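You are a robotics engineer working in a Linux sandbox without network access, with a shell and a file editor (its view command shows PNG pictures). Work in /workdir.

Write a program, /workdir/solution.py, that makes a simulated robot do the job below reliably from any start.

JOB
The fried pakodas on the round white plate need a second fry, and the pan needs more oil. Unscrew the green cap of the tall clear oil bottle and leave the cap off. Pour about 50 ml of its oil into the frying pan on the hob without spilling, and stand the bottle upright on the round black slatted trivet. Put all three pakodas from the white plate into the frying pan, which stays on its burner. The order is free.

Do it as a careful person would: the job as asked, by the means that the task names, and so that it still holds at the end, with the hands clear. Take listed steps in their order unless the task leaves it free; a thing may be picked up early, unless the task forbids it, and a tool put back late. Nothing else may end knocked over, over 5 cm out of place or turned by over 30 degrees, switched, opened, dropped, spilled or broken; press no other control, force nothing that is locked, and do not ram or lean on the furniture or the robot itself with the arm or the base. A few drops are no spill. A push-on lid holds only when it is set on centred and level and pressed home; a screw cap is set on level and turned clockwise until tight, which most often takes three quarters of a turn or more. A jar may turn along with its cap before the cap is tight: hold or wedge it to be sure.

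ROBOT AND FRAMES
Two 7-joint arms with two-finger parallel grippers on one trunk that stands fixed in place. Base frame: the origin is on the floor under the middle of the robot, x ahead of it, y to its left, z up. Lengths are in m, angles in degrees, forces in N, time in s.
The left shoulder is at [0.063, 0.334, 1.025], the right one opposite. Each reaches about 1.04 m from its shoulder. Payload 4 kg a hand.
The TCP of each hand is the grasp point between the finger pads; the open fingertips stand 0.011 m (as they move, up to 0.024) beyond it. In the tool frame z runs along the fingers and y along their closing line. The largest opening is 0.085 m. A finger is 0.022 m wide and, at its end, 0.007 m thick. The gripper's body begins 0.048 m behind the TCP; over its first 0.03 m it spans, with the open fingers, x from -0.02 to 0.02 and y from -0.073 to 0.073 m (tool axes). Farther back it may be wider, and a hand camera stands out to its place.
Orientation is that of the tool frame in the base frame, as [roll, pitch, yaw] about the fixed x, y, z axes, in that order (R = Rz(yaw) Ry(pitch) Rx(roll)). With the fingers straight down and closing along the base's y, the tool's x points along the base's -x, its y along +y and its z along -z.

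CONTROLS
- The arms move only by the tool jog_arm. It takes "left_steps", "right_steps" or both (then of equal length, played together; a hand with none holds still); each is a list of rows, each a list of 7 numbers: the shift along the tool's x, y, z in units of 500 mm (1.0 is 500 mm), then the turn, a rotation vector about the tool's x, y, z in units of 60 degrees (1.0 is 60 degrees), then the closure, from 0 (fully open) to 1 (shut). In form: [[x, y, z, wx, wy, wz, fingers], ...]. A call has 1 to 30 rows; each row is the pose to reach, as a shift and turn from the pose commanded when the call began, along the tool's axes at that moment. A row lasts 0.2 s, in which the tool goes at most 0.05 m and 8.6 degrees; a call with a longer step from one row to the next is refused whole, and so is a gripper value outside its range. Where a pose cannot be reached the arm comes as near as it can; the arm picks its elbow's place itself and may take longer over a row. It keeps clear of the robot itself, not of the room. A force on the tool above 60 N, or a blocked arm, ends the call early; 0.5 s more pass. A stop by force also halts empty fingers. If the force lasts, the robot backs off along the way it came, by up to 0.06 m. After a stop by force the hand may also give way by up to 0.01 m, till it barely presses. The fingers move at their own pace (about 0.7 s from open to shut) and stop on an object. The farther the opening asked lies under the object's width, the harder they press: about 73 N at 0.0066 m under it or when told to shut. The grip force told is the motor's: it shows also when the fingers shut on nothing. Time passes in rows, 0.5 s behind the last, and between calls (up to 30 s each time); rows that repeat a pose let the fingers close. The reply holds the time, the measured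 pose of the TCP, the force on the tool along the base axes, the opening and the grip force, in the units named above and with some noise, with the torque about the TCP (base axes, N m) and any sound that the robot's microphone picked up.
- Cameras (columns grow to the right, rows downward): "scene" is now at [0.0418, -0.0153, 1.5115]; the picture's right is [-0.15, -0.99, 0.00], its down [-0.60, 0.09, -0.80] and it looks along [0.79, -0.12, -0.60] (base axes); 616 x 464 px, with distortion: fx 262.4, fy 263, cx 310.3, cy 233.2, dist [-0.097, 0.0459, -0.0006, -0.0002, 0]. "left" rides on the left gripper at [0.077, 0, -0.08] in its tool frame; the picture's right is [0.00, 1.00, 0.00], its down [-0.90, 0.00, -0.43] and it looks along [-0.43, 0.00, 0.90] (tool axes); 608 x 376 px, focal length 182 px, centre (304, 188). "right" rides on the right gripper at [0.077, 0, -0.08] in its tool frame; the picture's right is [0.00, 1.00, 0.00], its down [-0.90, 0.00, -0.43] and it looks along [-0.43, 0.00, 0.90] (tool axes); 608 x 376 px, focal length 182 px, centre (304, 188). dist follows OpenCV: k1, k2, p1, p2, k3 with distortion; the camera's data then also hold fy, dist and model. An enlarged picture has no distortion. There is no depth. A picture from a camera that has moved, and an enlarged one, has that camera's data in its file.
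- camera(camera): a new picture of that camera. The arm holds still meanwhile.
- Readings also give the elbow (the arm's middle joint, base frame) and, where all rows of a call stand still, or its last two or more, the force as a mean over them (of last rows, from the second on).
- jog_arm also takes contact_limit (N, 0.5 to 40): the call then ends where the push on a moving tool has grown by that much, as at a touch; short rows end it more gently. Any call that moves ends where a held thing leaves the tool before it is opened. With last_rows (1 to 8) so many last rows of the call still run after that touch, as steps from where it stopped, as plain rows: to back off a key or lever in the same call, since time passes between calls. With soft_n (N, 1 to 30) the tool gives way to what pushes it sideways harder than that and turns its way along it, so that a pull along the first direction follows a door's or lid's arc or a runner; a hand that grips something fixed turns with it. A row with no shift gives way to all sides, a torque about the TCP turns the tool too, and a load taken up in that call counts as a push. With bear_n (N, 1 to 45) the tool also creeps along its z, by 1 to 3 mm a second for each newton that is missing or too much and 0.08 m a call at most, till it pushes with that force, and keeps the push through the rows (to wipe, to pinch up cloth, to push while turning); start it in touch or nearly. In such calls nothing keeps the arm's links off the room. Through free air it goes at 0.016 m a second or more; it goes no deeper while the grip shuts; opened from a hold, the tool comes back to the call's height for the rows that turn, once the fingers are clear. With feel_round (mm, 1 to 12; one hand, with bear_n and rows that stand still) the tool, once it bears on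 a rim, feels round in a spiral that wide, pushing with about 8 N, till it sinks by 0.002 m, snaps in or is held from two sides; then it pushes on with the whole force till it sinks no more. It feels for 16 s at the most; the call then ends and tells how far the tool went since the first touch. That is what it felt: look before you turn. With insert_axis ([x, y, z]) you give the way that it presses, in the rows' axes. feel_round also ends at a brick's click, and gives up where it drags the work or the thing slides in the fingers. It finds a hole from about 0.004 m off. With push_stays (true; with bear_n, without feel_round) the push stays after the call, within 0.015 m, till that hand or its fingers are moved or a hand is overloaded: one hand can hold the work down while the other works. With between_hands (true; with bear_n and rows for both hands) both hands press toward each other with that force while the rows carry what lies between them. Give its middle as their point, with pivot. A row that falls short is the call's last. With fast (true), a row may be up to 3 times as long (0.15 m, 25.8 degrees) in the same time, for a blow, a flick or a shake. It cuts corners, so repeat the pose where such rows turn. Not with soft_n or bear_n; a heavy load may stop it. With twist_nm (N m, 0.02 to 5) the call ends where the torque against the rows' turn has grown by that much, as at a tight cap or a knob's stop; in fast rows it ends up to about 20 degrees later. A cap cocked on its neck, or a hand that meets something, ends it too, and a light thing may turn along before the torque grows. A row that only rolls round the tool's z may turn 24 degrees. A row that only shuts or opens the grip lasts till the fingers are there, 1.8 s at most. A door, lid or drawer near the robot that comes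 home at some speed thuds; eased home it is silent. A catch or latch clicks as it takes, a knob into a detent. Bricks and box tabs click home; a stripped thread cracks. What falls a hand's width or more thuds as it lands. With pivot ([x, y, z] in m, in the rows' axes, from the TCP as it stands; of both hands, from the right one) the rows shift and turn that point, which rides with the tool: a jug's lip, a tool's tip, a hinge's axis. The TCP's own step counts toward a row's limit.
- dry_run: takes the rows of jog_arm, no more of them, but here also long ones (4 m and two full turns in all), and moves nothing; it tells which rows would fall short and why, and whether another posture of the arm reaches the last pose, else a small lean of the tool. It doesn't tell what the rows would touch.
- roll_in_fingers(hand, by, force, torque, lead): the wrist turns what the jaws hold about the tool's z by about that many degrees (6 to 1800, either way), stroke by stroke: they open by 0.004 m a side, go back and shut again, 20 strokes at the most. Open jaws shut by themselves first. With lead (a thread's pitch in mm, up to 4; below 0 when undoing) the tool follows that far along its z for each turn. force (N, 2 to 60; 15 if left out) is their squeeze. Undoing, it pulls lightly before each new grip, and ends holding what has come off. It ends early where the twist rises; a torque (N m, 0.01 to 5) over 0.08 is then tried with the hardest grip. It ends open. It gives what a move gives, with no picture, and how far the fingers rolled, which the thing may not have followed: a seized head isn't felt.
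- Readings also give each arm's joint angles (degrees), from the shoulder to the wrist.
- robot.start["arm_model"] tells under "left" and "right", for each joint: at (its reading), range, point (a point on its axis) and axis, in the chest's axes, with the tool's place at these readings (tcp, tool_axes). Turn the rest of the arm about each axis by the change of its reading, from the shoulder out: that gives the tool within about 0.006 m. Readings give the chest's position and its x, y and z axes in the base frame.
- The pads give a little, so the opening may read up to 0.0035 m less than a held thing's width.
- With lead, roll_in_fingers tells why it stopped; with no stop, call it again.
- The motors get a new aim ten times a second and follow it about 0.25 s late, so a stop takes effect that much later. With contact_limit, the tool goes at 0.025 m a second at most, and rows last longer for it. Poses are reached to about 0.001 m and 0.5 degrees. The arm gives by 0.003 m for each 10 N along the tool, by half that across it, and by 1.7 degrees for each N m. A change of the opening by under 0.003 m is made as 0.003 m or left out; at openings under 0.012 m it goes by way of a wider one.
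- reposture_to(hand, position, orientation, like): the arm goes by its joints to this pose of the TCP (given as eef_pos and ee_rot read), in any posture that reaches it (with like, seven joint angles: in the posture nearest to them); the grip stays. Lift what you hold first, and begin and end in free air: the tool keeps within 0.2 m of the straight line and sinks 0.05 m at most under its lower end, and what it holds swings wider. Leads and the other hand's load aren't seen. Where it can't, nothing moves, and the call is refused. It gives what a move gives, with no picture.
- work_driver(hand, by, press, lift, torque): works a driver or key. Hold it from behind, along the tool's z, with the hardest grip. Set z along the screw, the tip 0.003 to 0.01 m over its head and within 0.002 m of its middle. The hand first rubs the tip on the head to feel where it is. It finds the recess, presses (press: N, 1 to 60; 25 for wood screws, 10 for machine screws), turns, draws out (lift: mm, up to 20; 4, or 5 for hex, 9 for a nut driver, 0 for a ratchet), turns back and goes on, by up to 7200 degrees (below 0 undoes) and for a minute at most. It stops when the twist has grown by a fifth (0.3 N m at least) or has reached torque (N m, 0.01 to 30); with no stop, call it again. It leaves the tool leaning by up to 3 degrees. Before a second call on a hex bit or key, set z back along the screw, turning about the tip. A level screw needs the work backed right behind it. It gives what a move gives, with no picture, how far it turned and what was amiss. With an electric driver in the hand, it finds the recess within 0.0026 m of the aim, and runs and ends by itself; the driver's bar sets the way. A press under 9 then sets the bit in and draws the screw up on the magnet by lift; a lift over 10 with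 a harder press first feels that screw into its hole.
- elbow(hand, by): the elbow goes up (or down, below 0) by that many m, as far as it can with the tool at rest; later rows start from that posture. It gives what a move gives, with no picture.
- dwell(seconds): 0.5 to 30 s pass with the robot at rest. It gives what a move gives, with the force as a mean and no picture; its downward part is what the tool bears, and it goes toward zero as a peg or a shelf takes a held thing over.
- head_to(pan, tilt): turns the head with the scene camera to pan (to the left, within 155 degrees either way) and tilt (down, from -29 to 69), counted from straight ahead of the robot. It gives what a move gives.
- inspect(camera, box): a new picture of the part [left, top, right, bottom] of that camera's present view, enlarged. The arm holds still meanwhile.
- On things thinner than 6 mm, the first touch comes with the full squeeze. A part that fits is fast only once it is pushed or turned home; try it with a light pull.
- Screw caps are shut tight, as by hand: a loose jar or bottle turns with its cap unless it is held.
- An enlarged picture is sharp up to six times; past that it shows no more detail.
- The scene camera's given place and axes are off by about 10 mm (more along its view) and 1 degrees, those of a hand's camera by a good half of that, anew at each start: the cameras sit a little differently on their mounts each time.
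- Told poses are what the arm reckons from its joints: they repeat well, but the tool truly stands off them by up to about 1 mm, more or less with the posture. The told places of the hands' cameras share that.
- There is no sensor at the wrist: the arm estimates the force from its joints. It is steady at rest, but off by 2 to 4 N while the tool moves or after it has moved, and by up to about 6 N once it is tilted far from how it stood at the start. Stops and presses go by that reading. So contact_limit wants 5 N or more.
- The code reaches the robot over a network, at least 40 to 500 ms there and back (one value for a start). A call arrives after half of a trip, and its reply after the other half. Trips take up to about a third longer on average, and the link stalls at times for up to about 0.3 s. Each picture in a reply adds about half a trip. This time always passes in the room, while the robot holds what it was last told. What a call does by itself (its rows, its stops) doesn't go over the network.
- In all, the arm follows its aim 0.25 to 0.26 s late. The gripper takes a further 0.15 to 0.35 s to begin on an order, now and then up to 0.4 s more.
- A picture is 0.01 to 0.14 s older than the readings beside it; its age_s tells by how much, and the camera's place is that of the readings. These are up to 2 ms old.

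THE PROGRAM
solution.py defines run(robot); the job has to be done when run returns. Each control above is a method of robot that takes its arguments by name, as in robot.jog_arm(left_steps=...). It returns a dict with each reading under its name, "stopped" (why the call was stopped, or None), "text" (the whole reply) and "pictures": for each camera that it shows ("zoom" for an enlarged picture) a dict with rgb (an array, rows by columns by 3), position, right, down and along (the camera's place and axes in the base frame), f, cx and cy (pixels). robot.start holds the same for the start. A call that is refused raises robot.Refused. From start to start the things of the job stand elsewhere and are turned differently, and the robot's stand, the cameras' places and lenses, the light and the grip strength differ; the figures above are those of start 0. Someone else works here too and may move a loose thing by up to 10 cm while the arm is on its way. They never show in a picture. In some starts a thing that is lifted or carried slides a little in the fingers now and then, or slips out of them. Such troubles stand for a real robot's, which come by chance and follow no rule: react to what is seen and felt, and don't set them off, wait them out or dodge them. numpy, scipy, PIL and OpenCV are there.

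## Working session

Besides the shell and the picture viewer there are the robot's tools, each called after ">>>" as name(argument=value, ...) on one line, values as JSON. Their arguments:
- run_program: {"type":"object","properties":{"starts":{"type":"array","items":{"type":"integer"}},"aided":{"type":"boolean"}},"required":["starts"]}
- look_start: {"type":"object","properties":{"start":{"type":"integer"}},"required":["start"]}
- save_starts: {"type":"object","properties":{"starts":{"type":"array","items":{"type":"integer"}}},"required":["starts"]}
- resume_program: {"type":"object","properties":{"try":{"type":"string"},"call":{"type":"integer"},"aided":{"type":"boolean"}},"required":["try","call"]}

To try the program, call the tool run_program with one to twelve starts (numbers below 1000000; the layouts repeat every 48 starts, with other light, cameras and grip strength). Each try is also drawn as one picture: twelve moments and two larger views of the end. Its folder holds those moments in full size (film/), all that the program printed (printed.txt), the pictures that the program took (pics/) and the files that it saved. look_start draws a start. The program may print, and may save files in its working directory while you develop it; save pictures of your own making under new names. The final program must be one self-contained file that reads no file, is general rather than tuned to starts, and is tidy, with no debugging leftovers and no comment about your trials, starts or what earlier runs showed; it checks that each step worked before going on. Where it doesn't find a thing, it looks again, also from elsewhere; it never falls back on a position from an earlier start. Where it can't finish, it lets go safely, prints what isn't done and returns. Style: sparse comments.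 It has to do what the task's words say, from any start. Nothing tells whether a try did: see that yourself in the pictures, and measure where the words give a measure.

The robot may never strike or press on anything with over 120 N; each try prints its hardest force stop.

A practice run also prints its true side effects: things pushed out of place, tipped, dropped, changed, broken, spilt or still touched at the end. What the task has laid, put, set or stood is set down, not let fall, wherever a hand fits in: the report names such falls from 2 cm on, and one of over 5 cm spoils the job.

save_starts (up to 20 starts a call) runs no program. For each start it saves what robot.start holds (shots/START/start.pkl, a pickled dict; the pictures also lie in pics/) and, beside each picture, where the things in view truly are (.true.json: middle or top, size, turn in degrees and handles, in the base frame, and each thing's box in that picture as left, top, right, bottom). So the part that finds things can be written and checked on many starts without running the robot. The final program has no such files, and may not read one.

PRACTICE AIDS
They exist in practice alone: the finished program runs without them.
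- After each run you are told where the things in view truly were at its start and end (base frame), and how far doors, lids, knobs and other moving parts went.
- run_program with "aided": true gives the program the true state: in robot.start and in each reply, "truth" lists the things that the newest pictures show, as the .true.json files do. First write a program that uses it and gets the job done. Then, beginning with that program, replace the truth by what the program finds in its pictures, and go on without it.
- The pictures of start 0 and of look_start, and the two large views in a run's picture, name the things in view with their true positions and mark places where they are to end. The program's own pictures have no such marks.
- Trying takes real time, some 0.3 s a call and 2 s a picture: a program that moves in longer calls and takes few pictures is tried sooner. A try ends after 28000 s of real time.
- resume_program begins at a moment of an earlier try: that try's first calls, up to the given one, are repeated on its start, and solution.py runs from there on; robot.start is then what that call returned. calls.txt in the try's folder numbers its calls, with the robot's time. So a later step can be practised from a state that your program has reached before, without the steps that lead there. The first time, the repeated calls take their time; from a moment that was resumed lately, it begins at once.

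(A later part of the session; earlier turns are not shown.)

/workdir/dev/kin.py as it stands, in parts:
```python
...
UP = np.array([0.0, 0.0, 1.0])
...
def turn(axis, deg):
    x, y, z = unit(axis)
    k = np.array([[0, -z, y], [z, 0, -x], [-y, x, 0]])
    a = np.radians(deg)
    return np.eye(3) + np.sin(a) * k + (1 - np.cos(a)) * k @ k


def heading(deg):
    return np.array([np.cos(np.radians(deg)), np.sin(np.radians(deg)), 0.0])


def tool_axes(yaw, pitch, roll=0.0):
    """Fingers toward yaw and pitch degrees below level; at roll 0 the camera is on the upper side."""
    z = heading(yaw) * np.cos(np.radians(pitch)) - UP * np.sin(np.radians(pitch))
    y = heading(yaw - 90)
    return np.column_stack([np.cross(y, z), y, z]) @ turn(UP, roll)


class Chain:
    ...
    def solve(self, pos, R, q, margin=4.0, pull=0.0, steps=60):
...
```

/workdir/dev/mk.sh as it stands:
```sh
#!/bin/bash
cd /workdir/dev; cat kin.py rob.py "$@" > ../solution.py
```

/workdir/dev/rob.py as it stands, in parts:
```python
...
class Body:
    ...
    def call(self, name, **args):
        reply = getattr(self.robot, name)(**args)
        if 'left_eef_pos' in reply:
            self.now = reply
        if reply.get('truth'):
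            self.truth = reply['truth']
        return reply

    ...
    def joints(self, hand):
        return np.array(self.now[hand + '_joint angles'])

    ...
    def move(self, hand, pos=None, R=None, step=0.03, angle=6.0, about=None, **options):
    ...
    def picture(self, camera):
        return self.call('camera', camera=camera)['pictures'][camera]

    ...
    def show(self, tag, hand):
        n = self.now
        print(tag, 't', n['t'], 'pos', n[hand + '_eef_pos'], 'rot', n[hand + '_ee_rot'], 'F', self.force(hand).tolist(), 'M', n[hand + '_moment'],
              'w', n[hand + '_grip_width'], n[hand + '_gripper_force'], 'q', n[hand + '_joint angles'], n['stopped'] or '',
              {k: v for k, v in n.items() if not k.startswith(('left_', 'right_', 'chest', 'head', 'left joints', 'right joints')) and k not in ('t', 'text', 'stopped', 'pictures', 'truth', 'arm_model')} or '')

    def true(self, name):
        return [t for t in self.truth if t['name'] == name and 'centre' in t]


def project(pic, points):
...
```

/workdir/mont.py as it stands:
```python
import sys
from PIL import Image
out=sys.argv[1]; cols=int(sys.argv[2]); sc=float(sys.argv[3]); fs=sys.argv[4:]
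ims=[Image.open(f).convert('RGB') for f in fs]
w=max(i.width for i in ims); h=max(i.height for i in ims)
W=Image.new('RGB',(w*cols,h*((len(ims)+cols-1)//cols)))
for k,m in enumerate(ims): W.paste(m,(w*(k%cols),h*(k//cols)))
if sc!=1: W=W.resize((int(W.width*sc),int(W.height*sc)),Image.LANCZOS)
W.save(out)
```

>>> run_program(starts=[1], aided=true)

```text
start 1: the program ran to its end; ended at 25 s after 13 calls; force stops 0; side effects: oil bottle is still touched; picture: runs/012_start1/film.png
truly, at the start (base frame, m): sunflower oil bottle middle [0.449, -0.299, 1.006], turned 147.0 degrees; frying pan middle [0.804, -0.126, 0.948], turned -114.0 degrees; trivet top [0.471, -0.018, 0.888], turned -108.0 degrees; pakoda middle [0.485, 0.27, 0.889], turned -90.0 degrees; pakoda middle [0.485, 0.19, 0.888], turned -90.0 degrees; pakoda middle [0.55, 0.23, 0.889], turned -90.0 degrees; lid middle [0.449, -0.299, 1.137], turned 147.0 degrees; side plate middle [0.51, 0.23, 0.88], turned -90.0 degrees; trivet middle [0.471, -0.018, 0.879], turned -108.0 degrees
truly, at the end (base frame, m): sunflower oil bottle middle [0.451, -0.304, 1.007], turned 154.0 degrees; frying pan middle [0.804, -0.126, 0.948], turned -114.0 degrees; pakoda middle [0.485, 0.27, 0.889], turned -90.0 degrees; pakoda middle [0.485, 0.19, 0.888], turned -90.0 degrees; pakoda middle [0.55, 0.23, 0.889], turned -90.0 degrees; lid middle [0.451, -0.304, 1.138], turned 154.0 degrees; front left knob middle [0.688, -0.35, 0.904], turned to 160.0 degrees (shut 0.0, open 160.0); back left knob middle [0.688, -0.428, 0.904], turned to 0.0 degrees (shut 0.0, open 160.0); trivet middle [0.471, -0.018, 0.879], turned -108.0 degrees; middle knob middle [0.688, -0.506, 0.904], turned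 to 0.0 degrees (shut 0.0, open 160.0); back right knob middle [0.688, -0.584, 0.904], turned to 0.0 degrees (shut 0.0, open 160.0); front right knob middle [0.688, -0.662, 0.904], turned to 0.0 degrees (shut 0.0, open 160.0)
truly, parts that move: front left knob turns from 0 (shut) to 160 (open) degrees: 160 at the start, 160 to 160 on the way, 160 at the end; back left knob turns from 0 (shut) to 160 (open) degrees: 0 at the start, 0 to 0 on the way, 0 at the end; middle knob turns from 0 (shut) to 160 (open) degrees: 0 at the start, 0 to 0 on the way, 0 at the end; back right knob turns from 0 (shut) to 160 (open) degrees: 0 at the start, 0 to 0 on the way, 0 at the end; front right knob turns from 0 (shut) to 160 (open) degrees: 0 at the start, 0 to 0 on the way, 0 at the end
[  0.32876247  43.28790897 -33.45955258 131.36985891  52.88478473
 -66.12278558   5.39090956]
side t 15.6 pos [0.4076, -0.1033, 1.05] rot [17.5, -90.0, 84.3] F [-0.4, 1.1, 3.5] M [0.48, 0.06, -0.22] w 0.0853 0.0 q [0.8, 43.1, -32.6, 131.2, 53.5, -66.7, 4.7]  
in t 22.1 pos [0.4484, -0.2958, 0.9709] rot [30.8, -89.9, 71.2] F [-1.1, 3.8, 1.5] M [0.02, -0.02, -0.3] w 0.0855 0.5 q [23.6, 61.8, -33.0, 103.0, 39.2, -57.4, 10.6]  
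[{'name': 'sunflower oil bottle', 'centre': [0.451, -0.304, 1.007], 'size': [0.08, 0.08, 0.273], 'yaw': 154.0, 'tilt': 0, 'foot_top_z': [0.87, 1.143]}]
grip 0.081 t 23.4 pos [0.4486, -0.2959, 0.9706] rot [37.6, -90.0, 64.3] F [-1.78, 4.04, 3.43] M [0.23, 0.02, -0.35] w 0.084 14.2 q [23.6, 61.6, -33.0, 102.9, 39.3, -57.1, 10.5]  
grip 0.078 t 24.7 pos [0.4485, -0.2957, 0.9705] rot [-88.9, -90.0, -169.1] F [-0.69, 3.42, 3.02] M [0.19, 0.04, -0.44] w 0.0827 26.9 q [23.6, 61.7, -33.0, 103.0, 39.3, -57.2, 10.6]  
[{'name': 'sunflower oil bottle', 'centre': [0.451, -0.304, 1.007], 'size': [0.08, 0.08, 0.273], 'yaw': 154.0, 'tilt': 0, 'foot_top_z': [0.87, 1.143]}]
```

```bash
cd /workdir; python3 mont.py pics/m.png 2 1 $(ls runs/012_start1/pics/*.png | tail -4)
```

```text
(no output)
```

View /workdir/pics/m.png

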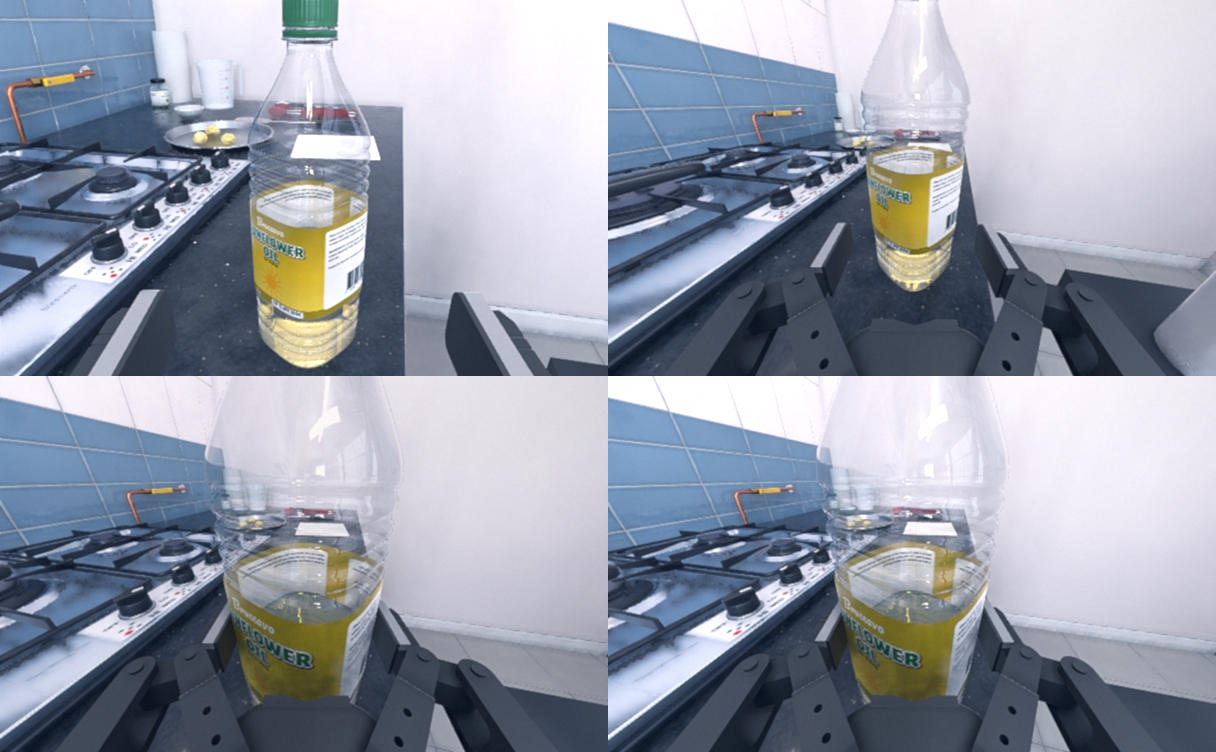

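```bash
cd /workdir/dev; cat > data.py <<'E'
import pickle,json,numpy as np,cv2
from PIL import Image
def start(s):
    d=pickle.load(open(f'/workdir/shots/{s}/start.pkl','rb')); T={}
    for c in ('scene','left','right'):
        for t in json.load(open(f'/workdir/shots/{s}/pics/000_{c}.true.json'))['things']:
            if 'centre' in t and t['centre'] not in [u['centre'] for u in T.get(t['name'],[])]: T.setdefault(t['name'],[]).append(t)
    return d,T
def load(png):
    p=json.load(open(png[:-4]+'.json'))
    p={k:(np.array(v) if isinstance(v,list) else v) for k,v in p.items()}
    p['rgb']=np.array(Image.open(png).convert('RGB')); return p
def sheet(ims,cols,out='/workdir/pics/m.png',sc=1):
    ims=[np.dstack([i]*3) if i.ndim==2 else i for i in ims]
    h=max(i.shape[0] for i in ims); w=max(i.shape[1] for i in ims)
    W=np.zeros((h*((len(ims)+cols-1)//cols),w*cols,3),np.uint8)
    for k,i in enumerate(ims): W[h*(k//cols):h*(k//cols)+i.shape[0],w*(k%cols):w*(k%cols)+i.shape[1]]=np.clip(i,0,255)
    if sc!=1: W=cv2.resize(W,None,fx=sc,fy=sc,interpolation=cv2.INTER_AREA if sc<1 else cv2.INTER_CUBIC)
    Image.fromarray(W).save(out)
E
cat > t1.py <<'E'
from data import *
exec(open('kin.py').read()); exec(open('rob.py').read())
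def plan(pic,z,c,half,res,yaw=0):
    g=np.arange(-half,half+1e-9,res); X,Y=np.meshgrid(g,g,indexing='ij')
    P=np.stack([X,Y,0*X],-1)@turn(UP,yaw).T+[c[0],c[1],z]
    uv=project(pic,P).astype(np.float32)-0.5
    return cv2.remap(pic['rgb'],uv[...,0],uv[...,1],cv2.INTER_CUBIC)
ims=[]
p=load('/workdir/runs/005_start8/pics/007_zoom.png'); ims.append(plan(p,0.888,[0.529,0.012],0.125,0.0005,148))
p=load('/workdir/runs/005_start8/pics/005_zoom.png'); ims.append(plan(p,0.961,[0.838,0.0],0.125,0.0005))
p=load('/workdir/runs/005_start8/pics/006_zoom.png'); ims.append(plan(p,0.89,[0.51,0.28],0.125,0.0005))
for s in (0,13,40):
    d,T=start(s); t=T['trivet'][0]; ims.append(plan(d['pictures']['left'],0.888,t['centre'],0.125,0.0005,t['yaw']))
sheet(ims,3)
E
python3 t1.py
```

```text
(no output)
```

View /workdir/pics/m.png

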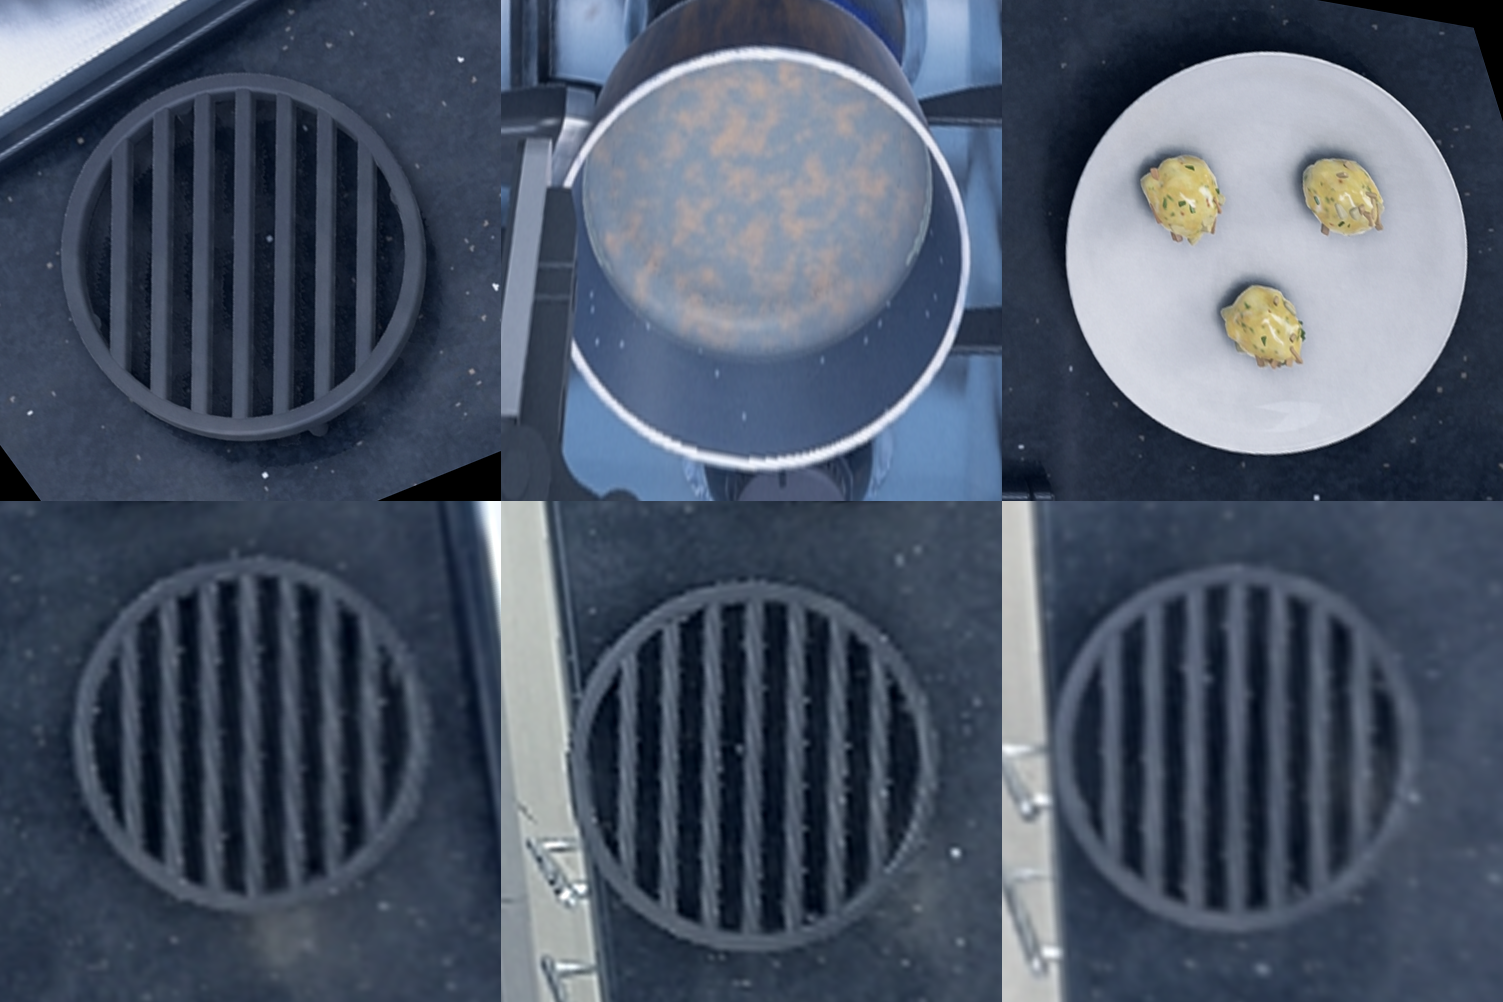

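```bash
cd /workdir/dev; cat > see.py <<'E'
import cv2

COUNTER = 0.87
BOTTLE_HEIGHT, BOTTLE_HALF = 0.273, 0.0395
CAP_TOP, CAP_HEIGHT, CAP_RADIUS = 0.276, 0.018, 0.0183
TRIVET_TOP, TRIVET_RADIUS, SLAT_PITCH = COUNTER + 0.018, 0.09, 0.0205
PLATE_RIM, PLATE_FLOOR, PLATE_RADIUS = COUNTER + 0.02, COUNTER + 0.006, 0.1
PAN_RIM, PAN_FLOOR, PAN_RADIUS = COUNTER + 0.091, COUNTER + 0.05, 0.101
PAKODA_HEIGHT = 0.024
WORKTOP = (0.22, 0.78, -0.75, 0.55)
HOB = (0.6, 1.1, -0.4, 0.3)


def rays(pic, pixels):
    xy = (np.asarray(pixels, float) - [pic['cx'], pic['cy']]) / [pic['f'], pic.get('fy', pic['f'])]
    if pic.get('dist') is not None:
        xy = cv2.undistortPoints(xy.reshape(-1, 1, 2), np.eye(3), np.array(pic['dist'], float)).reshape(xy.shape)
    return xy[..., :1] * pic['right'] + xy[..., 1:] * pic['down'] + pic['along']


def on_level(pic, pixels, z):
    d = rays(pic, pixels)
    return pic['position'] + d * (z - pic['position'][2]) / d[..., 2:]


def sample(pic, points, image=None):
    """Colours at these points in the room, and which of them lie in the picture."""
    image = pic['rgb'] if image is None else image
    d = unit_rows(points - pic['position'])
    uv = (project(pic, points) - 0.5).astype(np.float32)
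    h, w = image.shape[:2]
    seen = (d @ pic['along'] > 0.35) & (uv >= 0).all(-1) & (uv <= [w - 1, h - 1]).all(-1)
    uv[~seen] = 0
    return cv2.remap(image.astype(np.float32), uv[..., 0], uv[..., 1], cv2.INTER_LINEAR), seen


def unit_rows(v):
    return v / np.linalg.norm(v, axis=-1, keepdims=True)


def around(centre, half):
    return centre[0] - half, centre[0] + half, centre[1] - half, centre[1] + half


class Plan:
    """A picture redrawn as seen from straight above, true to scale at height z."""

    def __init__(self, pic, z, area, cell):
        x, y = np.meshgrid(np.arange(area[0], area[1], cell), np.arange(area[2], area[3], cell), indexing='ij')
        self.points = np.stack([x, y, np.full_like(x, z)], -1)
        self.cell = cell
        self.rgb, self.seen = sample(pic, self.points)
        self.rgb[~self.seen] = 0
        self.grey = self.rgb.mean(-1)

    def offsets(self, radius):
        g = np.arange(-int(radius / self.cell) - 1, int(radius / self.cell) + 2) * self.cell
        return np.meshgrid(g, g, indexing='ij')

    def ring(self, inner, outer):
        r = np.hypot(*self.offsets(outer))
        return (np.clip((outer - r) / self.cell + 0.5, 0, 1) * np.clip((r - inner) / self.cell + 0.5, 0, 1)).astype(np.float32)

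    def mean_over(self, image, inner, outer):
        k = self.ring(inner, outer)
        return cv2.filter2D(image.astype(np.float32), -1, k / k.sum(), borderType=cv2.BORDER_CONSTANT)

    def peak(self, score, least):
        i, j = np.unravel_index(np.argmax(score), score.shape)
        self.score = score[i, j]
        if not score[i, j] >= least:
            return None
        near = np.s_[max(i - 2, 0):i + 3, max(j - 2, 0):j + 3]
        w = np.clip(score[near] - 0.85 * score[i, j], 0, None)[..., None]
        return (self.points[near] * w).sum((0, 1)) / w.sum()


def yellowness(rgb):
    rgb = rgb.astype(np.float32)
    return (np.minimum(rgb[..., 0], rgb[..., 1]) - rgb[..., 2]) / (rgb.max(-1) + 30)


def greenness(rgb):
    rgb = rgb.astype(np.float32)
    return (rgb[..., 1] - np.maximum(rgb[..., 0], 0.5 * (rgb[..., 0] + rgb[..., 2])) * 0.4 - 0.6 * np.maximum(rgb[..., 0], rgb[..., 2])) / (rgb[..., 1] + 20)


def find_trivet(pic, area=WORKTOP):
    plan = Plan(pic, TRIVET_TOP, area, 0.002)
    g = np.log(plan.grey + 15)
    g = np.clip(g - cv2.GaussianBlur(g, (0, 0), 8), -0.5, 0.5)
    disc = plan.ring(-1, TRIVET_RADIUS - 0.002)
    spread = np.sqrt(np.maximum(plan.mean_over(g * g, -1, TRIVET_RADIUS - 0.002), 1e-3))
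    x, y = plan.offsets(TRIVET_RADIUS - 0.002)
    best = np.zeros_like(g)
    for a in np.radians(np.arange(0, 180, 4)):
        bars = np.cos(2 * np.pi * (x * np.cos(a) + y * np.sin(a)) / SLAT_PITCH)
        k = np.where(np.hypot(x, y) > TRIVET_RADIUS - 0.009, 1, bars)
        k = disc * (k - (k * disc).sum() / disc.sum())
        k /= np.sqrt((k * k).sum() * disc.sum())
        best = np.maximum(best, cv2.filter2D(g, -1, k.astype(np.float32), borderType=cv2.BORDER_CONSTANT))
    r = plan.peak(best / spread, 0.5)
    LAST[0] = plan.score
    return r


def find_pan(pic, area=HOB):
    plan = Plan(pic, PAN_RIM, area, 0.002)
    g = np.log(plan.grey + 15)
    ridge = g - cv2.morphologyEx(g, cv2.MORPH_OPEN, np.ones((9, 9), np.uint8))
    ridge = np.clip(ridge / 0.4, 0, 1)
    score = plan.mean_over(ridge, PAN_RADIUS - 0.002, PAN_RADIUS + 0.002) - plan.mean_over(ridge, 0.05, PAN_RADIUS - 0.01)
    score -= plan.mean_over(yellowness(plan.rgb) > 0.2, -1, 0.08)
    r = plan.peak(score, 0.3)
    LAST[0] = plan.score
    return r


def find_plate(pic, area=WORKTOP):
    plan = Plan(pic, PLATE_RIM, area, 0.002)
    white = np.clip((plan.rgb.min(-1) - 90) / 60, 0, 1)
    r = plan.peak(plan.mean_over(white, PLATE_RADIUS - 0.015, PLATE_RADIUS) - plan.mean_over(white, PLATE_RADIUS, PLATE_RADIUS + 0.015), 0.5)
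    LAST[0] = plan.score
    return r


LAST = [0]
E
cat > t2.py <<'E'
from data import *
for f in ('kin.py','rob.py','see.py'): exec(open(f).read())
import time
t0=time.time()
res={}
for s in range(48):
    d,T=start(s)
    pan=np.array(T['frying pan'][0]['centre'])+[0.034,0.076,0]
    tr={'pan':pan,'plate':pan+[-0.328,0.28,0],'trivet':T['trivet'][0]['centre'] if 'trivet' in T else None}
    for c in ('scene','left','right'):
        p=d['pictures'][c]
        for n,f in (('trivet',find_trivet),('pan',find_pan),('plate',find_plate)):
            r=f(p)
            e=None if r is None else -1 if tr[n] is None else int(1000*np.linalg.norm(r[:2]-np.array(tr[n][:2])))
            res.setdefault((n,c),[]).append('%s/%d'%('-' if e is None else e,100*LAST[0]))
for k,v in res.items(): print(k,' '.join(v))
print(time.time()-t0)
E
python3 t2.py
```

```text
('trivet', 'scene') 10/92 15/86 12/80 3/88 12/92 -1/84 -1/85 12/90 3/89 3/83 10/83 8/92 11/76 15/92 13/82 13/79 20/92 29/88 18/80 15/83 9/85 16/90 -1/82 4/83 -1/92 -1/86 -1/82 17/92 26/84 -1/82 28/87 21/88 4/85 24/63 11/86 17/88 -1/88 32/91 8/89 30/88 14/93 -1/88 19/88 14/89 10/89 9/92 15/90 13/72
('pan', 'scene') 15/63 29/41 24/65 4/81 19/63 19/84 19/53 11/87 7/63 8/87 18/80 5/78 31/47 16/83 23/76 23/49 39/43 36/62 37/46 25/70 7/77 17/86 40/41 4/66 18/66 23/40 20/64 22/85 32/82 32/84 36/35 20/56 3/61 38/34 10/56 22/53 45/46 39/81 14/80 40/76 15/72 25/78 43/45 25/46 19/75 10/78 16/79 35/49
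('plate', 'scene') 12/93 18/78 12/81 1/94 15/90 8/81 8/84 10/94 6/88 2/85 14/91 9/93 19/76 20/87 17/84 15/82 23/81 33/90 13/86 18/91 16/93 20/94 20/78 7/86 17/94 27/65 14/90 15/92 25/92 24/93 23/94 20/92 6/89 25/74 20/91 10/90 24/87 35/93 17/85 30/94 13/89 21/93 16/84 14/88 11/91 10/89 19/90 17/78
('trivet', 'left') 7/86 7/82 11/86 4/84 5/82 -1/87 -1/87 10/88 14/70 3/80 8/78 7/84 8/89 7/84 7/86 9/89 2/91 6/88 5/80 7/84 4/89 7/94 -1/78 2/80 -1/83 -1/90 -1/87 6/85 2/85 -1/88 0/89 5/81 10/81 13/91 12/90 11/87 -1/88 10/91 10/83 2/88 8/87 -1/79 5/76 11/80 4/85 0/81 8/84 4/88
('pan', 'left') 14/90 12/57 15/77 9/47 33/45 7/74 26/54 8/71 25/42 2/75 13/77 8/64 11/67 21/52 6/60 3/76 7/52 10/72 13/71 11/62 19/52 5/76 13/74 9/80 40/33 6/76 12/77 5/85 3/74 7/85 3/86 14/43 6/63 7/68 17/59 15/44 9/82 10/84 16/65 10/60 5/60 15/85 17/49 6/69 5/70 11/70 5/72 7/76
('plate', 'left') 5/93 1/92 8/90 4/67 4/78 3/88 11/88 9/84 8/87 2/84 5/89 11/88 6/77 4/76 6/86 7/90 2/80 6/89 2/93 4/85 3/72 8/78 5/92 6/91 17/65 6/87 8/91 0/94 3/91 2/87 2/87 9/86 6/92 6/72 8/75 9/83 7/82 8/94 7/91 1/84 7/71 4/88 3/93 8/84 3/69 6/88 7/83 3/92
('trivet', 'right') 5/82 15/86 9/92 13/85 4/89 -1/92 -1/76 5/90 3/84 8/80 2/88 10/82 4/88 4/87 4/85 5/89 8/85 5/92 5/93 7/83 4/88 6/89 -1/82 7/87 -1/86 -1/82 -1/83 11/85 11/79 -1/89 3/91 11/86 1/81 0/89 2/92 2/90 -1/90 6/90 2/91 13/92 5/85 -1/85 2/91 8/83 13/74 0/93 4/87 6/87
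('pan', 'right') 9/55 46/38 8/71 37/32 8/78 -/18 -/28 5/66 3/78 11/65 7/58 16/67 4/70 2/82 13/70 14/46 14/79 15/62 8/76 37/43 2/72 6/83 -/16 16/51 14/58 -/12 -/29 16/47 35/41 8/83 -/11 31/46 16/46 9/50 3/81 0/83 -/18 12/54 19/49 15/87 13/71 23/48 5/80 17/60 53/40 3/70 5/45 2/65
('plate', 'right') 2/83 18/62 14/79 17/63 5/89 12/83 31/60 3/91 8/92 14/92 5/80 10/89 3/87 5/92 7/93 19/55 5/92 6/77 5/86 14/68 4/83 5/78 15/77 11/85 8/90 10/86 17/51 16/83 20/61 5/87 8/66 18/72 12/57 11/78 2/88 3/88 10/80 9/93 10/77 14/90 9/92 10/72 2/93 13/92 20/64 4/79 8/87 4/78
63.286452293395996
```

```bash
cd /workdir/dev; cat > e8.py <<'E'
def run(robot):
    b=Body(robot)
    print(b.truth)
    b.call('head_to',pan=-5,tilt=42)
    for hand,side in (('right',-1),('left',1)):
        P=np.array([0.40,0.45*side,1.23]) if hand=='right' else np.array([0.42,0.3,1.2])
        b.move(hand,P); b.picture(hand)
        for yaw in (180+side*60,180+side*120,180+side*180):
            R=tool_axes(yaw,90)
            q=b.chain[hand].solve(P,R,b.joints(hand),pull=10)
            t=b.now['t']; b.move(hand,P,R,angle=8); b.show('roll',hand); b.picture(hand)
        R=tool_axes(-30*side,55); P=P+heading(-30*side)*0.15
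        b.move(hand,P,R); b.show('tilt',hand); b.picture(hand)
    b.picture('scene')
E
./mk.sh e8.py
```

```text
(no output)
```

>>> run_program(starts=[2,14,24,30], aided=true)

```text
start 2: the program ran to its end; ended at 33 s after 22 calls; force stops 0; side effects: none; picture: runs/013_start2/film.png
truly, at the start (base frame, m): sunflower oil bottle middle [0.536, -0.222, 1.006], turned -56.0 degrees; frying pan middle [0.804, -0.076, 0.948], turned -114.0 degrees; trivet top [0.518, 0.021, 0.888], turned 90.0 degrees; pakoda middle [0.485, 0.32, 0.889], turned -90.0 degrees; pakoda middle [0.485, 0.24, 0.888], turned -90.0 degrees; pakoda middle [0.55, 0.28, 0.889], turned -90.0 degrees; lid middle [0.536, -0.222, 1.137], turned -56.0 degrees; side plate middle [0.51, 0.28, 0.88], turned -90.0 degrees; trivet middle [0.518, 0.021, 0.879], turned 90.0 degrees
truly, at the end (base frame, m): sunflower oil bottle middle [0.536, -0.222, 1.006], turned -56.0 degrees; frying pan middle [0.804, -0.076, 0.948], turned -114.0 degrees; trivet top [0.518, 0.021, 0.888], turned 90.0 degrees; pakoda middle [0.485, 0.32, 0.889], turned -90.0 degrees; pakoda middle [0.485, 0.24, 0.888], turned -90.0 degrees; pakoda middle [0.55, 0.28, 0.889], turned -90.0 degrees; lid middle [0.536, -0.222, 1.137], turned -56.0 degrees; side plate middle [0.51, 0.28, 0.88], turned -90.0 degrees; back left knob middle [0.688, -0.378, 0.904], turned to 0.0 degrees (shut 0.0, open 160.0); front left knob middle [0.688, -0.3, 0.904], turned to 160.0 degrees (shut 0.0, open 160.0); middle knob middle [0.688, -0.456, 0.904], turned to 0.0 degrees (shut 0.0, open 160.0); trivet middle [0.518, 0.021, 0.879], turned 90.0 degrees; back right knob middle [0.688, -0.534, 0.904],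 turned to 0.0 degrees (shut 0.0, open 160.0); front right knob middle [0.688, -0.612, 0.904], turned to 0.0 degrees (shut 0.0, open 160.0); batter bowl middle [0.78, 0.455, 0.911], turned -90.0 degrees
truly, parts that move: middle knob turns from 0 (shut) to 160 (open) degrees: 0 at the start, 0 to 0 on the way, 0 at the end; back left knob turns from 0 (shut) to 160 (open) degrees: 0 at the start, 0 to 0 on the way, 0 at the end; back right knob turns from 0 (shut) to 160 (open) degrees: 0 at the start, 0 to 0 on the way, 0 at the end; front left knob turns from 0 (shut) to 160 (open) degrees: 160 at the start, 160 to 160 on the way, 160 at the end; front right knob turns from 0 (shut) to 160 (open) degrees: 0 at the start, 0 to 0 on the way, 0 at the end
, 0.273], 'yaw': -56.0, 'tilt': 0, 'foot_top_z': [0.87, 1.143]}, {'name': 'frying pan', 'centre': [0.804, -0.076, 0.948], 'size': [0.37, 0.205, 0.065], 'yaw': -114.0, 'tilt': 0, 'foot_top_z': [0.916, 0.981], 'handles': [[0.759, -0.178, 0.968]]}, {'name': 'trivet', 'top': [0.518, 0.021, 0.888], 'size': [0.122, 0.122], 'yaw': 90.0}, {'name': 'pakoda', 'centre': [0.485, 0.32, 0.889], 'size': [0.037, 0.032, 0.025], 'yaw': -90.0, 'tilt': 0, 'foot_top_z': [0.876, 0.901]}, {'name': 'pakoda', 'centre': [0.485, 0.24, 0.888], 'size': [0.038, 0.033, 0.023], 'yaw': -90.0, 'tilt': 0, 'foot_top_z': [0.876, 0.9]}, {'name': 'pakoda', 'centre': [0.55, 0.28, 0.889], 'size': [0.036, 0.031, 0.025], 'yaw': -90.0, 'tilt': 0, 'foot_top_z': [0.876, 0.901]}, {'name': 'lid', 'centre': [0.536, -0.222, 1.137], 'size': [0.037, 0.037, 0.018], 'yaw': -56.0, 'tilt': 0, 'foot_top_z': [1.128, 1.146]}, {'name': 'side plate', 'centre': [0.51, 0.28, 0.88], 'size': [0.2, 0.197, 0.02], 'yaw': -90.0, 'tilt': 0, 'foot_top_z': [0.87, 0.89]}, {'name': 'trivet',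 'centre': [0.518, 0.021, 0.879], 'size': [0.18, 0.18, 0.018], 'yaw': 90.0, 'tilt': 0, 'foot_top_z': [0.87, 0.888]}]
roll t 8.8 pos [0.4007, -0.4497, 1.2297] rot [-179.8, 0.2, 119.9] F [1.7, -0.7, -0.1] M [0.27, 0.04, -0.05] w 0.0853 0.0 q [-61.5, 16.5, -64.1, 61.9, 16.1, 110.1, 123.9]  
roll t 12.0 pos [0.3994, -0.4499, 1.2303] rot [179.9, -0.1, 60.0] F [-0.3, -0.1, -0.4] M [0.09, -0.1, -0.14] w 0.0853 0.1 q [-54.6, 12.8, -49.0, 62.2, 10.2, 108.9, 69.7]  
roll t 15.0 pos [0.3998, -0.4501, 1.2303] rot [-179.8, 0.2, 0.1] F [0.8, 0.5, -1.0] M [0.16, 0.12, -0.19] w 0.0853 0.0 q [-48.1, 11.6, -38.9, 62.0, 7.5, 109.0, 12.3]  
tilt t 17.9 pos [0.53, -0.3762, 1.2293] rot [179.7, -34.8, 30.2] F [1.7, -0.3, 3.9] M [-0.06, 0.26, 0.07] w 0.0853 0.1 q [-62.0, 7.4, -45.6, 77.5, -20.5, 73.6, 49.5]  
roll t 23.6 pos [0.4197, 0.2995, 1.1998] rot [179.7, 0.2, -120.0] F [0.8, -1.4, 0.6] M [-0.02, 0.13, -0.05] w 0.0853 0.1 q [7.0, 7.5, 2.5, 70.2, -0.1, 102.6, 115.6]  
roll t 26.4 pos [0.4201, 0.3002, 1.2002] rot [179.8, -0.2, -60.0] F [0.7, -2.7, 0.0] M [0.29, 0.09, -0.03] w 0.0853 0.1 q [10.1, 7.3, 7.0, 70.3, -1.2, 102.4, 56.6]  
roll t 29.2 pos [0.4203, 0.3005, 1.2003] rot [-179.8, -0.1, 0.2] F [1.3, -2.3, 0.9] M [0.19, 0.17, -0.04] w 0.0853 0.1 q [13.9, 7.2, 11.3, 70.5, -1.3, 102.4, -3.2]  
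tilt t 32.1 pos [0.5492, 0.2241, 1.2005] rot [-179.9, -35.0, -30.3] F [-0.9, -0.8, 1.1] M [-0.11, -0.1, -0.08] w 0.0853 0.0 q [10.9, 2.8, 8.9, 85.6, -18.4, 61.1, 32.7]

start 14: the program ran to its end; ended at 38 s after 22 calls; force stops 0; side effects: none; picture: runs/013_start14/film.png
truly, at the start (base frame, m): sunflower oil bottle middle [0.48, -0.468, 1.006], turned 52.0 degrees; frying pan middle [0.804, -0.176, 0.948], turned -114.0 degrees; trivet top [0.493, -0.213, 0.888], turned 40.0 degrees; pakoda middle [0.485, 0.22, 0.889], turned -90.0 degrees; pakoda middle [0.485, 0.14, 0.888], turned -90.0 degrees; pakoda middle [0.55, 0.18, 0.889], turned -90.0 degrees; lid middle [0.48, -0.468, 1.137], turned 52.0 degrees; trivet middle [0.493, -0.213, 0.879], turned 40.0 degrees; side plate middle [0.51, 0.18, 0.88], turned -90.0 degrees
truly, at the end (base frame, m): sunflower oil bottle middle [0.48, -0.468, 1.006], turned 52.0 degrees; frying pan middle [0.804, -0.176, 0.948], turned -114.0 degrees; trivet top [0.493, -0.213, 0.888], turned 40.0 degrees; pakoda middle [0.485, 0.22, 0.889], turned -90.0 degrees; pakoda middle [0.485, 0.14, 0.888], turned -90.0 degrees; pakoda middle [0.55, 0.18, 0.889], turned -90.0 degrees; lid middle [0.48, -0.468, 1.137], turned 52.0 degrees; side plate middle [0.51, 0.18, 0.88], turned -90.0 degrees; front left knob middle [0.688, -0.4, 0.904], turned to 160.0 degrees (shut 0.0, open 160.0); back left knob middle [0.688, -0.478, 0.904], turned to 0.0 degrees (shut 0.0, open 160.0); trivet middle [0.493, -0.213, 0.879], turned 40.0 degrees; batter bowl middle [0.78, 0.355, 0.911], turned -90.0 degrees; middle knob middle [0.688, -0.556, 0.904], turned to 0.0 degrees (shut 0.0, open 160.0); back right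 knob middle [0.688, -0.634, 0.904], turned to 0.0 degrees (shut 0.0, open 160.0)
truly, parts that move: back left knob turns from 0 (shut) to 160 (open) degrees: 0 at the start, 0 to 0 on the way, 0 at the end; front left knob turns from 0 (shut) to 160 (open) degrees: 160 at the start, 160 to 160 on the way, 160 at the end; middle knob turns from 0 (shut) to 160 (open) degrees: 0 at the start, 0 to 0 on the way, 0 at the end; back right knob turns from 0 (shut) to 160 (open) degrees: 0 at the start, 0 to 0 on the way, 0 at the end
273], 'yaw': 52.0, 'tilt': 0, 'foot_top_z': [0.87, 1.143]}, {'name': 'frying pan', 'centre': [0.804, -0.176, 0.948], 'size': [0.37, 0.205, 0.065], 'yaw': -114.0, 'tilt': 0, 'foot_top_z': [0.916, 0.981], 'handles': [[0.759, -0.278, 0.968]]}, {'name': 'trivet', 'top': [0.493, -0.213, 0.888], 'size': [0.122, 0.122], 'yaw': 40.0}, {'name': 'pakoda', 'centre': [0.485, 0.22, 0.889], 'size': [0.037, 0.032, 0.025], 'yaw': -90.0, 'tilt': 0, 'foot_top_z': [0.876, 0.901]}, {'name': 'pakoda', 'centre': [0.485, 0.14, 0.888], 'size': [0.038, 0.033, 0.023], 'yaw': -90.0, 'tilt': 0, 'foot_top_z': [0.876, 0.9]}, {'name': 'pakoda', 'centre': [0.55, 0.18, 0.889], 'size': [0.036, 0.031, 0.025], 'yaw': -90.0, 'tilt': 0, 'foot_top_z': [0.876, 0.901]}, {'name': 'lid', 'centre': [0.48, -0.468, 1.137], 'size': [0.037, 0.037, 0.018], 'yaw': 52.0, 'tilt': 0, 'foot_top_z': [1.128, 1.146]}, {'name': 'trivet', 'centre': [0.493, -0.213, 0.879], 'size': [0.18, 0.18, 0.018], 'yaw': 40.0, 'tilt': 0, 'foot_top_z': [0.87, 0.888]}, {'name': 'side plate', 'centre': [0.51, 0.18, 0.88], 'size': [0.2, 0.197, 0.02], 'yaw': -90.0, 'tilt': 0, 'foot_top_z': [0.87, 0.89]}]
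roll t 9.8 pos [0.3996, -0.4508, 1.2302] rot [-179.8, 0.3, 120.0] F [-0.5, 1.1, 2.2] M [-0.16, -0.08, 0.01] w 0.0851 0.1 q [107.2, -16.2, 105.3, 64.9, 16.9, 110.0, 124.7]  
roll t 13.0 pos [0.3999, -0.4494, 1.2305] rot [-179.9, 0.1, 60.0] F [-1.5, 0.7, -0.4] M [-0.07, -0.13, -0.17] w 0.0851 0.1 q [114.3, -12.1, 121.0, 64.5, 11.0, 109.0, 70.9]  
roll t 16.4 pos [0.3999, -0.4499, 1.2297] rot [-179.9, 0.0, -0.2] F [-1.7, -0.5, 0.8] M [0.02, -0.26, -0.02] w 0.0851 0.0 q [119.3, -10.6, 129.9, 64.5, 8.5, 108.5, 13.6]  
tilt t 19.8 pos [0.5301, -0.3752, 1.2302] rot [179.6, -35.1, 30.5] F [-0.3, -1.9, 2.7] M [0.05, 0.11, -0.04] w 0.0851 0.1 q [108.3, -4.6, 129.9, 80.0, -24.3, 75.4, 54.4]  
roll t 26.3 pos [0.42, 0.2991, 1.2004] rot [-180.0, 0.4, -120.1] F [0.9, 0.9, -0.5] M [0.03, 0.14, -0.09] w 0.0851 0.0 q [9.2, 7.2, 5.1, 70.4, -0.3, 102.3, 115.9]  
roll t 29.6 pos [0.4202, 0.2999, 1.2002] rot [179.8, 0.2, -59.8] F [0.6, 0.8, -0.3] M [-0.06, 0.03, 0.01] w 0.0851 0.1 q [12.3, 7.4, 9.5, 70.2, -1.2, 102.7, 56.6]  
roll t 32.9 pos [0.4198, 0.2999, 1.1996] rot [179.9, -0.1, -0.1] F [0.8, 0.2, -1.0] M [0.13, 0.2, -0.09] w 0.0851 0.0 q [15.8, 7.0, 13.7, 70.8, -1.8, 102.2, -2.5]  
tilt t 36.1 pos [0.5506, 0.2253, 1.2002] rot [179.8, -34.7, -30.0] F [1.8, 1.8, 0.2] M [-0.02, 0.29, -0.09] w 0.0851 0.1 q [12.7, 3.1, 11.1, 85.1, -18.7, 61.8, 32.7]

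start 24: the program ran to its end; ended at 27 s after 22 calls; force stops 0; side effects: none; picture: runs/013_start24/film.png
truly, at the start (base frame, m): sunflower oil bottle middle [0.456, -0.384, 1.006], turned 51.0 degrees; frying pan middle [0.854, -0.126, 0.948], turned -114.0 degrees; trivet top [0.6, -0.029, 0.888], turned 37.0 degrees; pakoda middle [0.535, 0.27, 0.889], turned -90.0 degrees; pakoda middle [0.535, 0.19, 0.888], turned -90.0 degrees; pakoda middle [0.6, 0.23, 0.889], turned -90.0 degrees; lid middle [0.456, -0.384, 1.137], turned 51.0 degrees; side plate middle [0.56, 0.23, 0.88], turned -90.0 degrees
truly, at the end (base frame, m): sunflower oil bottle middle [0.456, -0.384, 1.006], turned 51.0 degrees; frying pan middle [0.854, -0.126, 0.948], turned -114.0 degrees; trivet top [0.6, -0.029, 0.888], turned 37.0 degrees; pakoda middle [0.535, 0.27, 0.889], turned -90.0 degrees; pakoda middle [0.535, 0.19, 0.888], turned -90.0 degrees; pakoda middle [0.6, 0.23, 0.889], turned -90.0 degrees; lid middle [0.456, -0.384, 1.137], turned 51.0 degrees; side plate middle [0.56, 0.23, 0.88], turned -90.0 degrees; front left knob middle [0.738, -0.35, 0.904], turned to 160.0 degrees (shut 0.0, open 160.0); back left knob middle [0.738, -0.428, 0.904], turned to 0.0 degrees (shut 0.0, open 160.0); trivet middle [0.6, -0.029, 0.879], turned 37.0 degrees; middle knob middle [0.738, -0.506, 0.904], turned to 0.0 degrees (shut 0.0, open 160.0); back right knob middle [0.738, -0.584, 0.904], turned to 0.0 degrees (shut 0.0, open 160.0); batter bowl middle [0.83, 0.405, 0.911], turned -90.0 degrees
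truly, parts that move: front left knob turns from 0 (shut) to 160 (open) degrees: 160 at the start, 160 to 160 on the way, 160 at the end; back left knob turns from 0 (shut) to 160 (open) degrees: 0 at the start, 0 to 0 on the way, 0 at the end; middle knob turns from 0 (shut) to 160 (open) degrees: 0 at the start, 0 to 0 on the way, 0 at the end; back right knob turns from 0 (shut) to 160 (open) degrees: 0 at the start, 0 to 0 on the way, 0 at the end
[{'name': 'sunflower oil bottle', 'centre': [0.456, -0.384, 1.006], 'size': [0.08, 0.08, 0.273], 'yaw': 51.0, 'tilt': 0, 'foot_top_z': [0.87, 1.143]}, {'name': 'frying pan', 'centre': [0.854, -0.126, 0.948], 'size': [0.37, 0.205, 0.065], 'yaw': -114.0, 'tilt': 0, 'foot_top_z': [0.916, 0.981], 'handles': [[0.809, -0.228, 0.968]]}, {'name': 'trivet', 'top': [0.6, -0.029, 0.888], 'size': [0.122, 0.122], 'yaw': 37.0}, {'name': 'pakoda', 'centre': [0.535, 0.27, 0.889], 'size': [0.037, 0.032, 0.025], 'yaw': -90.0, 'tilt': 0, 'foot_top_z': [0.876, 0.901]}, {'name': 'pakoda', 'centre': [0.535, 0.19, 0.888], 'size': [0.038, 0.033, 0.023], 'yaw': -90.0, 'tilt': 0, 'foot_top_z': [0.876, 0.9]}, {'name': 'pakoda', 'centre': [0.6, 0.23, 0.889], 'size': [0.036, 0.031, 0.025], 'yaw': -90.0, 'tilt': 0, 'foot_top_z': [0.876, 0.901]}, {'name': 'lid', 'centre': [0.456, -0.384, 1.137], 'size': [0.037, 0.037, 0.018], 'yaw': 51.0, 'tilt': 0, 'foot_top_z': [1.128, 1.146]}, {'name': 'side plate', 'centre': [0.56, 0.23, 0.88], 'size': [0.2, 0.197, 0.02], 'yaw': -90.0, 'tilt': 0, 'foot_top_z': [0.87, 0.89]}]
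roll t 7.6 pos [0.4, -0.4499, 1.2298] rot [-179.9, 0.1, 119.7] F [-2.0, -0.1, -1.4] M [-0.02, -0.36, -0.06] w 0.0851 0.0 q [-61.7, 16.4, -63.8, 61.9, 15.8, 110.0, 124.0]  
roll t 9.9 pos [0.3997, -0.45, 1.2302] rot [180.0, 0.1, 60.1] F [-1.4, -1.9, -0.2] M [0.29, -0.28, -0.01] w 0.0851 0.1 q [-54.2, 12.9, -48.8, 62.1, 10.4, 109.1, 69.6]  
roll t 12.3 pos [0.4002, -0.4504, 1.2296] rot [-179.9, 0.2, 0.0] F [-0.4, -1.9, -1.2] M [0.34, -0.04, -0.08] w 0.0851 0.1 q [-48.4, 11.7, -39.4, 62.1, 7.7, 108.9, 12.1]  
tilt t 14.6 pos [0.5301, -0.3753, 1.2308] rot [-179.9, -35.1, 30.1] F [-0.5, -0.6, 0.2] M [0.01, -0.09, -0.15] w 0.0851 0.0 q [-59.8, 7.1, -42.6, 77.3, -21.7, 74.1, 50.2]  
roll t 19.5 pos [0.4201, 0.3003, 1.2] rot [179.7, 0.2, -119.8] F [-0.5, -1.4, 1.8] M [0.32, -0.16, 0.05] w 0.0851 0.1 q [6.4, 7.5, 2.0, 70.0, 0.0, 102.7, 115.4]  
roll t 21.8 pos [0.4196, 0.2997, 1.2005] rot [179.7, -0.4, -60.1] F [-0.1, 0.5, 0.6] M [0.1, -0.01, 0.01] w 0.0851 0.0 q [9.6, 7.3, 6.5, 70.3, -1.3, 102.5, 56.7]  
roll t 24.1 pos [0.4199, 0.3004, 1.1994] rot [-179.8, -0.3, 0.1] F [0.3, -0.6, 0.3] M [0.42, -0.19, 0.02] w 0.0851 0.1 q [13.5, 7.0, 10.7, 70.8, -1.1, 102.0, -3.3]  
tilt t 26.5 pos [0.5507, 0.2247, 1.2003] rot [-179.9, -35.0, -30.2] F [0.1, -0.6, -1.5] M [0.17, -0.06, 0.19] w 0.0851 0.0 q [10.2, 3.0, 8.2, 85.5, -18.3, 61.1, 32.5]

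start 30: the program ran to its end; ended at 24 s after 22 calls; force stops 0; side effects: none; picture: runs/013_start30/film.png
truly, at the start (base frame, m): sunflower oil bottle middle [0.574, -0.466, 1.006], turned -38.0 degrees; frying pan middle [0.854, -0.126, 0.948], turned -114.0 degrees; trivet top [0.528, -0.073, 0.888], turned -82.0 degrees; pakoda middle [0.535, 0.27, 0.889], turned -90.0 degrees; pakoda middle [0.535, 0.19, 0.888], turned -90.0 degrees; pakoda middle [0.6, 0.23, 0.889], turned -90.0 degrees; lid middle [0.574, -0.466, 1.137], turned -38.0 degrees; trivet middle [0.528, -0.073, 0.879], turned -82.0 degrees
truly, at the end (base frame, m): sunflower oil bottle middle [0.574, -0.466, 1.006], turned -38.0 degrees; frying pan middle [0.854, -0.126, 0.948], turned -114.0 degrees; trivet top [0.528, -0.073, 0.888], turned -82.0 degrees; pakoda middle [0.535, 0.27, 0.889], turned -90.0 degrees; pakoda middle [0.535, 0.19, 0.888], turned -90.0 degrees; pakoda middle [0.6, 0.23, 0.889], turned -90.0 degrees; side plate middle [0.56, 0.23, 0.88], turned -90.0 degrees; trivet middle [0.528, -0.073, 0.879], turned -82.0 degrees; batter bowl middle [0.83, 0.405, 0.911], turned -90.0 degrees
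': [0.535, 0.19, 0.888], 'size': [0.038, 0.033, 0.023], 'yaw': -90.0, 'tilt': 0, 'foot_top_z': [0.876, 0.9]}, {'name': 'pakoda', 'centre': [0.6, 0.23, 0.889], 'size': [0.036, 0.031, 0.025], 'yaw': -90.0, 'tilt': 0, 'foot_top_z': [0.876, 0.901]}, {'name': 'lid', 'centre': [0.574, -0.466, 1.137], 'size': [0.037, 0.037, 0.018], 'yaw': -38.0, 'tilt': 0, 'foot_top_z': [1.128, 1.146]}, {'name': 'trivet', 'centre': [0.528, -0.073, 0.879], 'size': [0.18, 0.18, 0.018], 'yaw': -82.0, 'tilt': 0, 'foot_top_z': [0.87, 0.888]}]
roll t 6.4 pos [0.3997, -0.4508, 1.2296] rot [179.8, 0.3, 130.6] F [2.0, -0.3, 1.0] M [-0.03, 0.36, 0.02] w 0.0853 0.1 q [35.2, 27.4, 103.3, 65.4, -30.6, 117.4, -175.0]  {'right hand out of reach, approached as far as the arm can': 'row 7 (row 7: joint 6, 7 at its end (1 is at the shoulder); short by 0.001 m and 3.0 degrees)'}
roll t 7.5 pos [0.3991, -0.4513, 1.2283] rot [179.8, 0.3, 129.7] F [1.8, -1.1, 1.0] M [0.05, 0.31, 0.05] w 0.0853 0.1 q [35.2, 27.5, 103.5, 65.7, -30.7, 117.3, -175.7]  {'right hand out of reach, approached as far as the arm can': 'row 1 (row 1: joint 6, 7 at its end (1 is at the shoulder); short by 0.001 m and 7.0 degrees)'}
roll t 8.7 pos [0.3984, -0.4511, 1.2274] rot [179.5, 0.7, 128.7] F [0.8, -0.9, 1.9] M [0.03, 0.19, 0.01] w 0.0853 0.2 q [35.7, 28.6, 106.2, 66.6, -32.0, 117.5, -175.0]  {'right hand out of reach, approached as far as the arm can': 'row 1 (row 1: joint 6, 7 at its end (1 is at the shoulder); short by 0.001 m and 7.0 degrees)'}
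tilt t 9.8 pos [0.399, -0.4512, 1.2259] rot [179.5, 0.6, 128.2] F [0.8, -1.5, 1.1] M [0.1, 0.15, 0.04] w 0.0853 0.1 q [35.6, 28.8, 106.3, 66.8, -32.1, 117.4, -175.3]  {'right hand out of reach, approached as far as the arm can': 'row 1 (row 1: joint 6, 7 at its end (1 is at the shoulder); short by 0.008 m and 5.0 degrees)'}
roll t 15.4 pos [0.4192, 0.2994, 1.1997] rot [-180.0, 0.4, -119.8] F [1.5, -3.9, 0.3] M [0.64, 0.38, -0.06] w 0.0853 0.1 q [8.8, 7.0, 4.7, 70.7, -0.2, 102.1, 115.6]  
roll t 18.1 pos [0.4207, 0.3001, 1.1997] rot [179.8, -0.2, -60.2] F [0.7, -0.1, 0.3] M [0.02, 0.26, -0.07] w 0.0853 0.1 q [11.7, 7.3, 9.1, 70.4, -1.5, 102.4, 57.2]  
roll t 20.6 pos [0.4201, 0.3001, 1.2006] rot [179.8, -0.2, 0.0] F [0.3, 0.8, -0.5] M [-0.11, 0.16, 0.02] w 0.0853 0.0 q [15.3, 7.0, 13.3, 70.6, -1.9, 102.3, -2.6]  
tilt t 23.2 pos [0.5496, 0.2246, 1.1992] rot [-179.8, -34.3, -30.1] F [0.3, -0.1, -1.3] M [0.14, -0.13, -0.12] w 0.0853 0.1 q [12.6, 3.1, 10.4, 85.2, -17.7, 61.7, 31.8]
```

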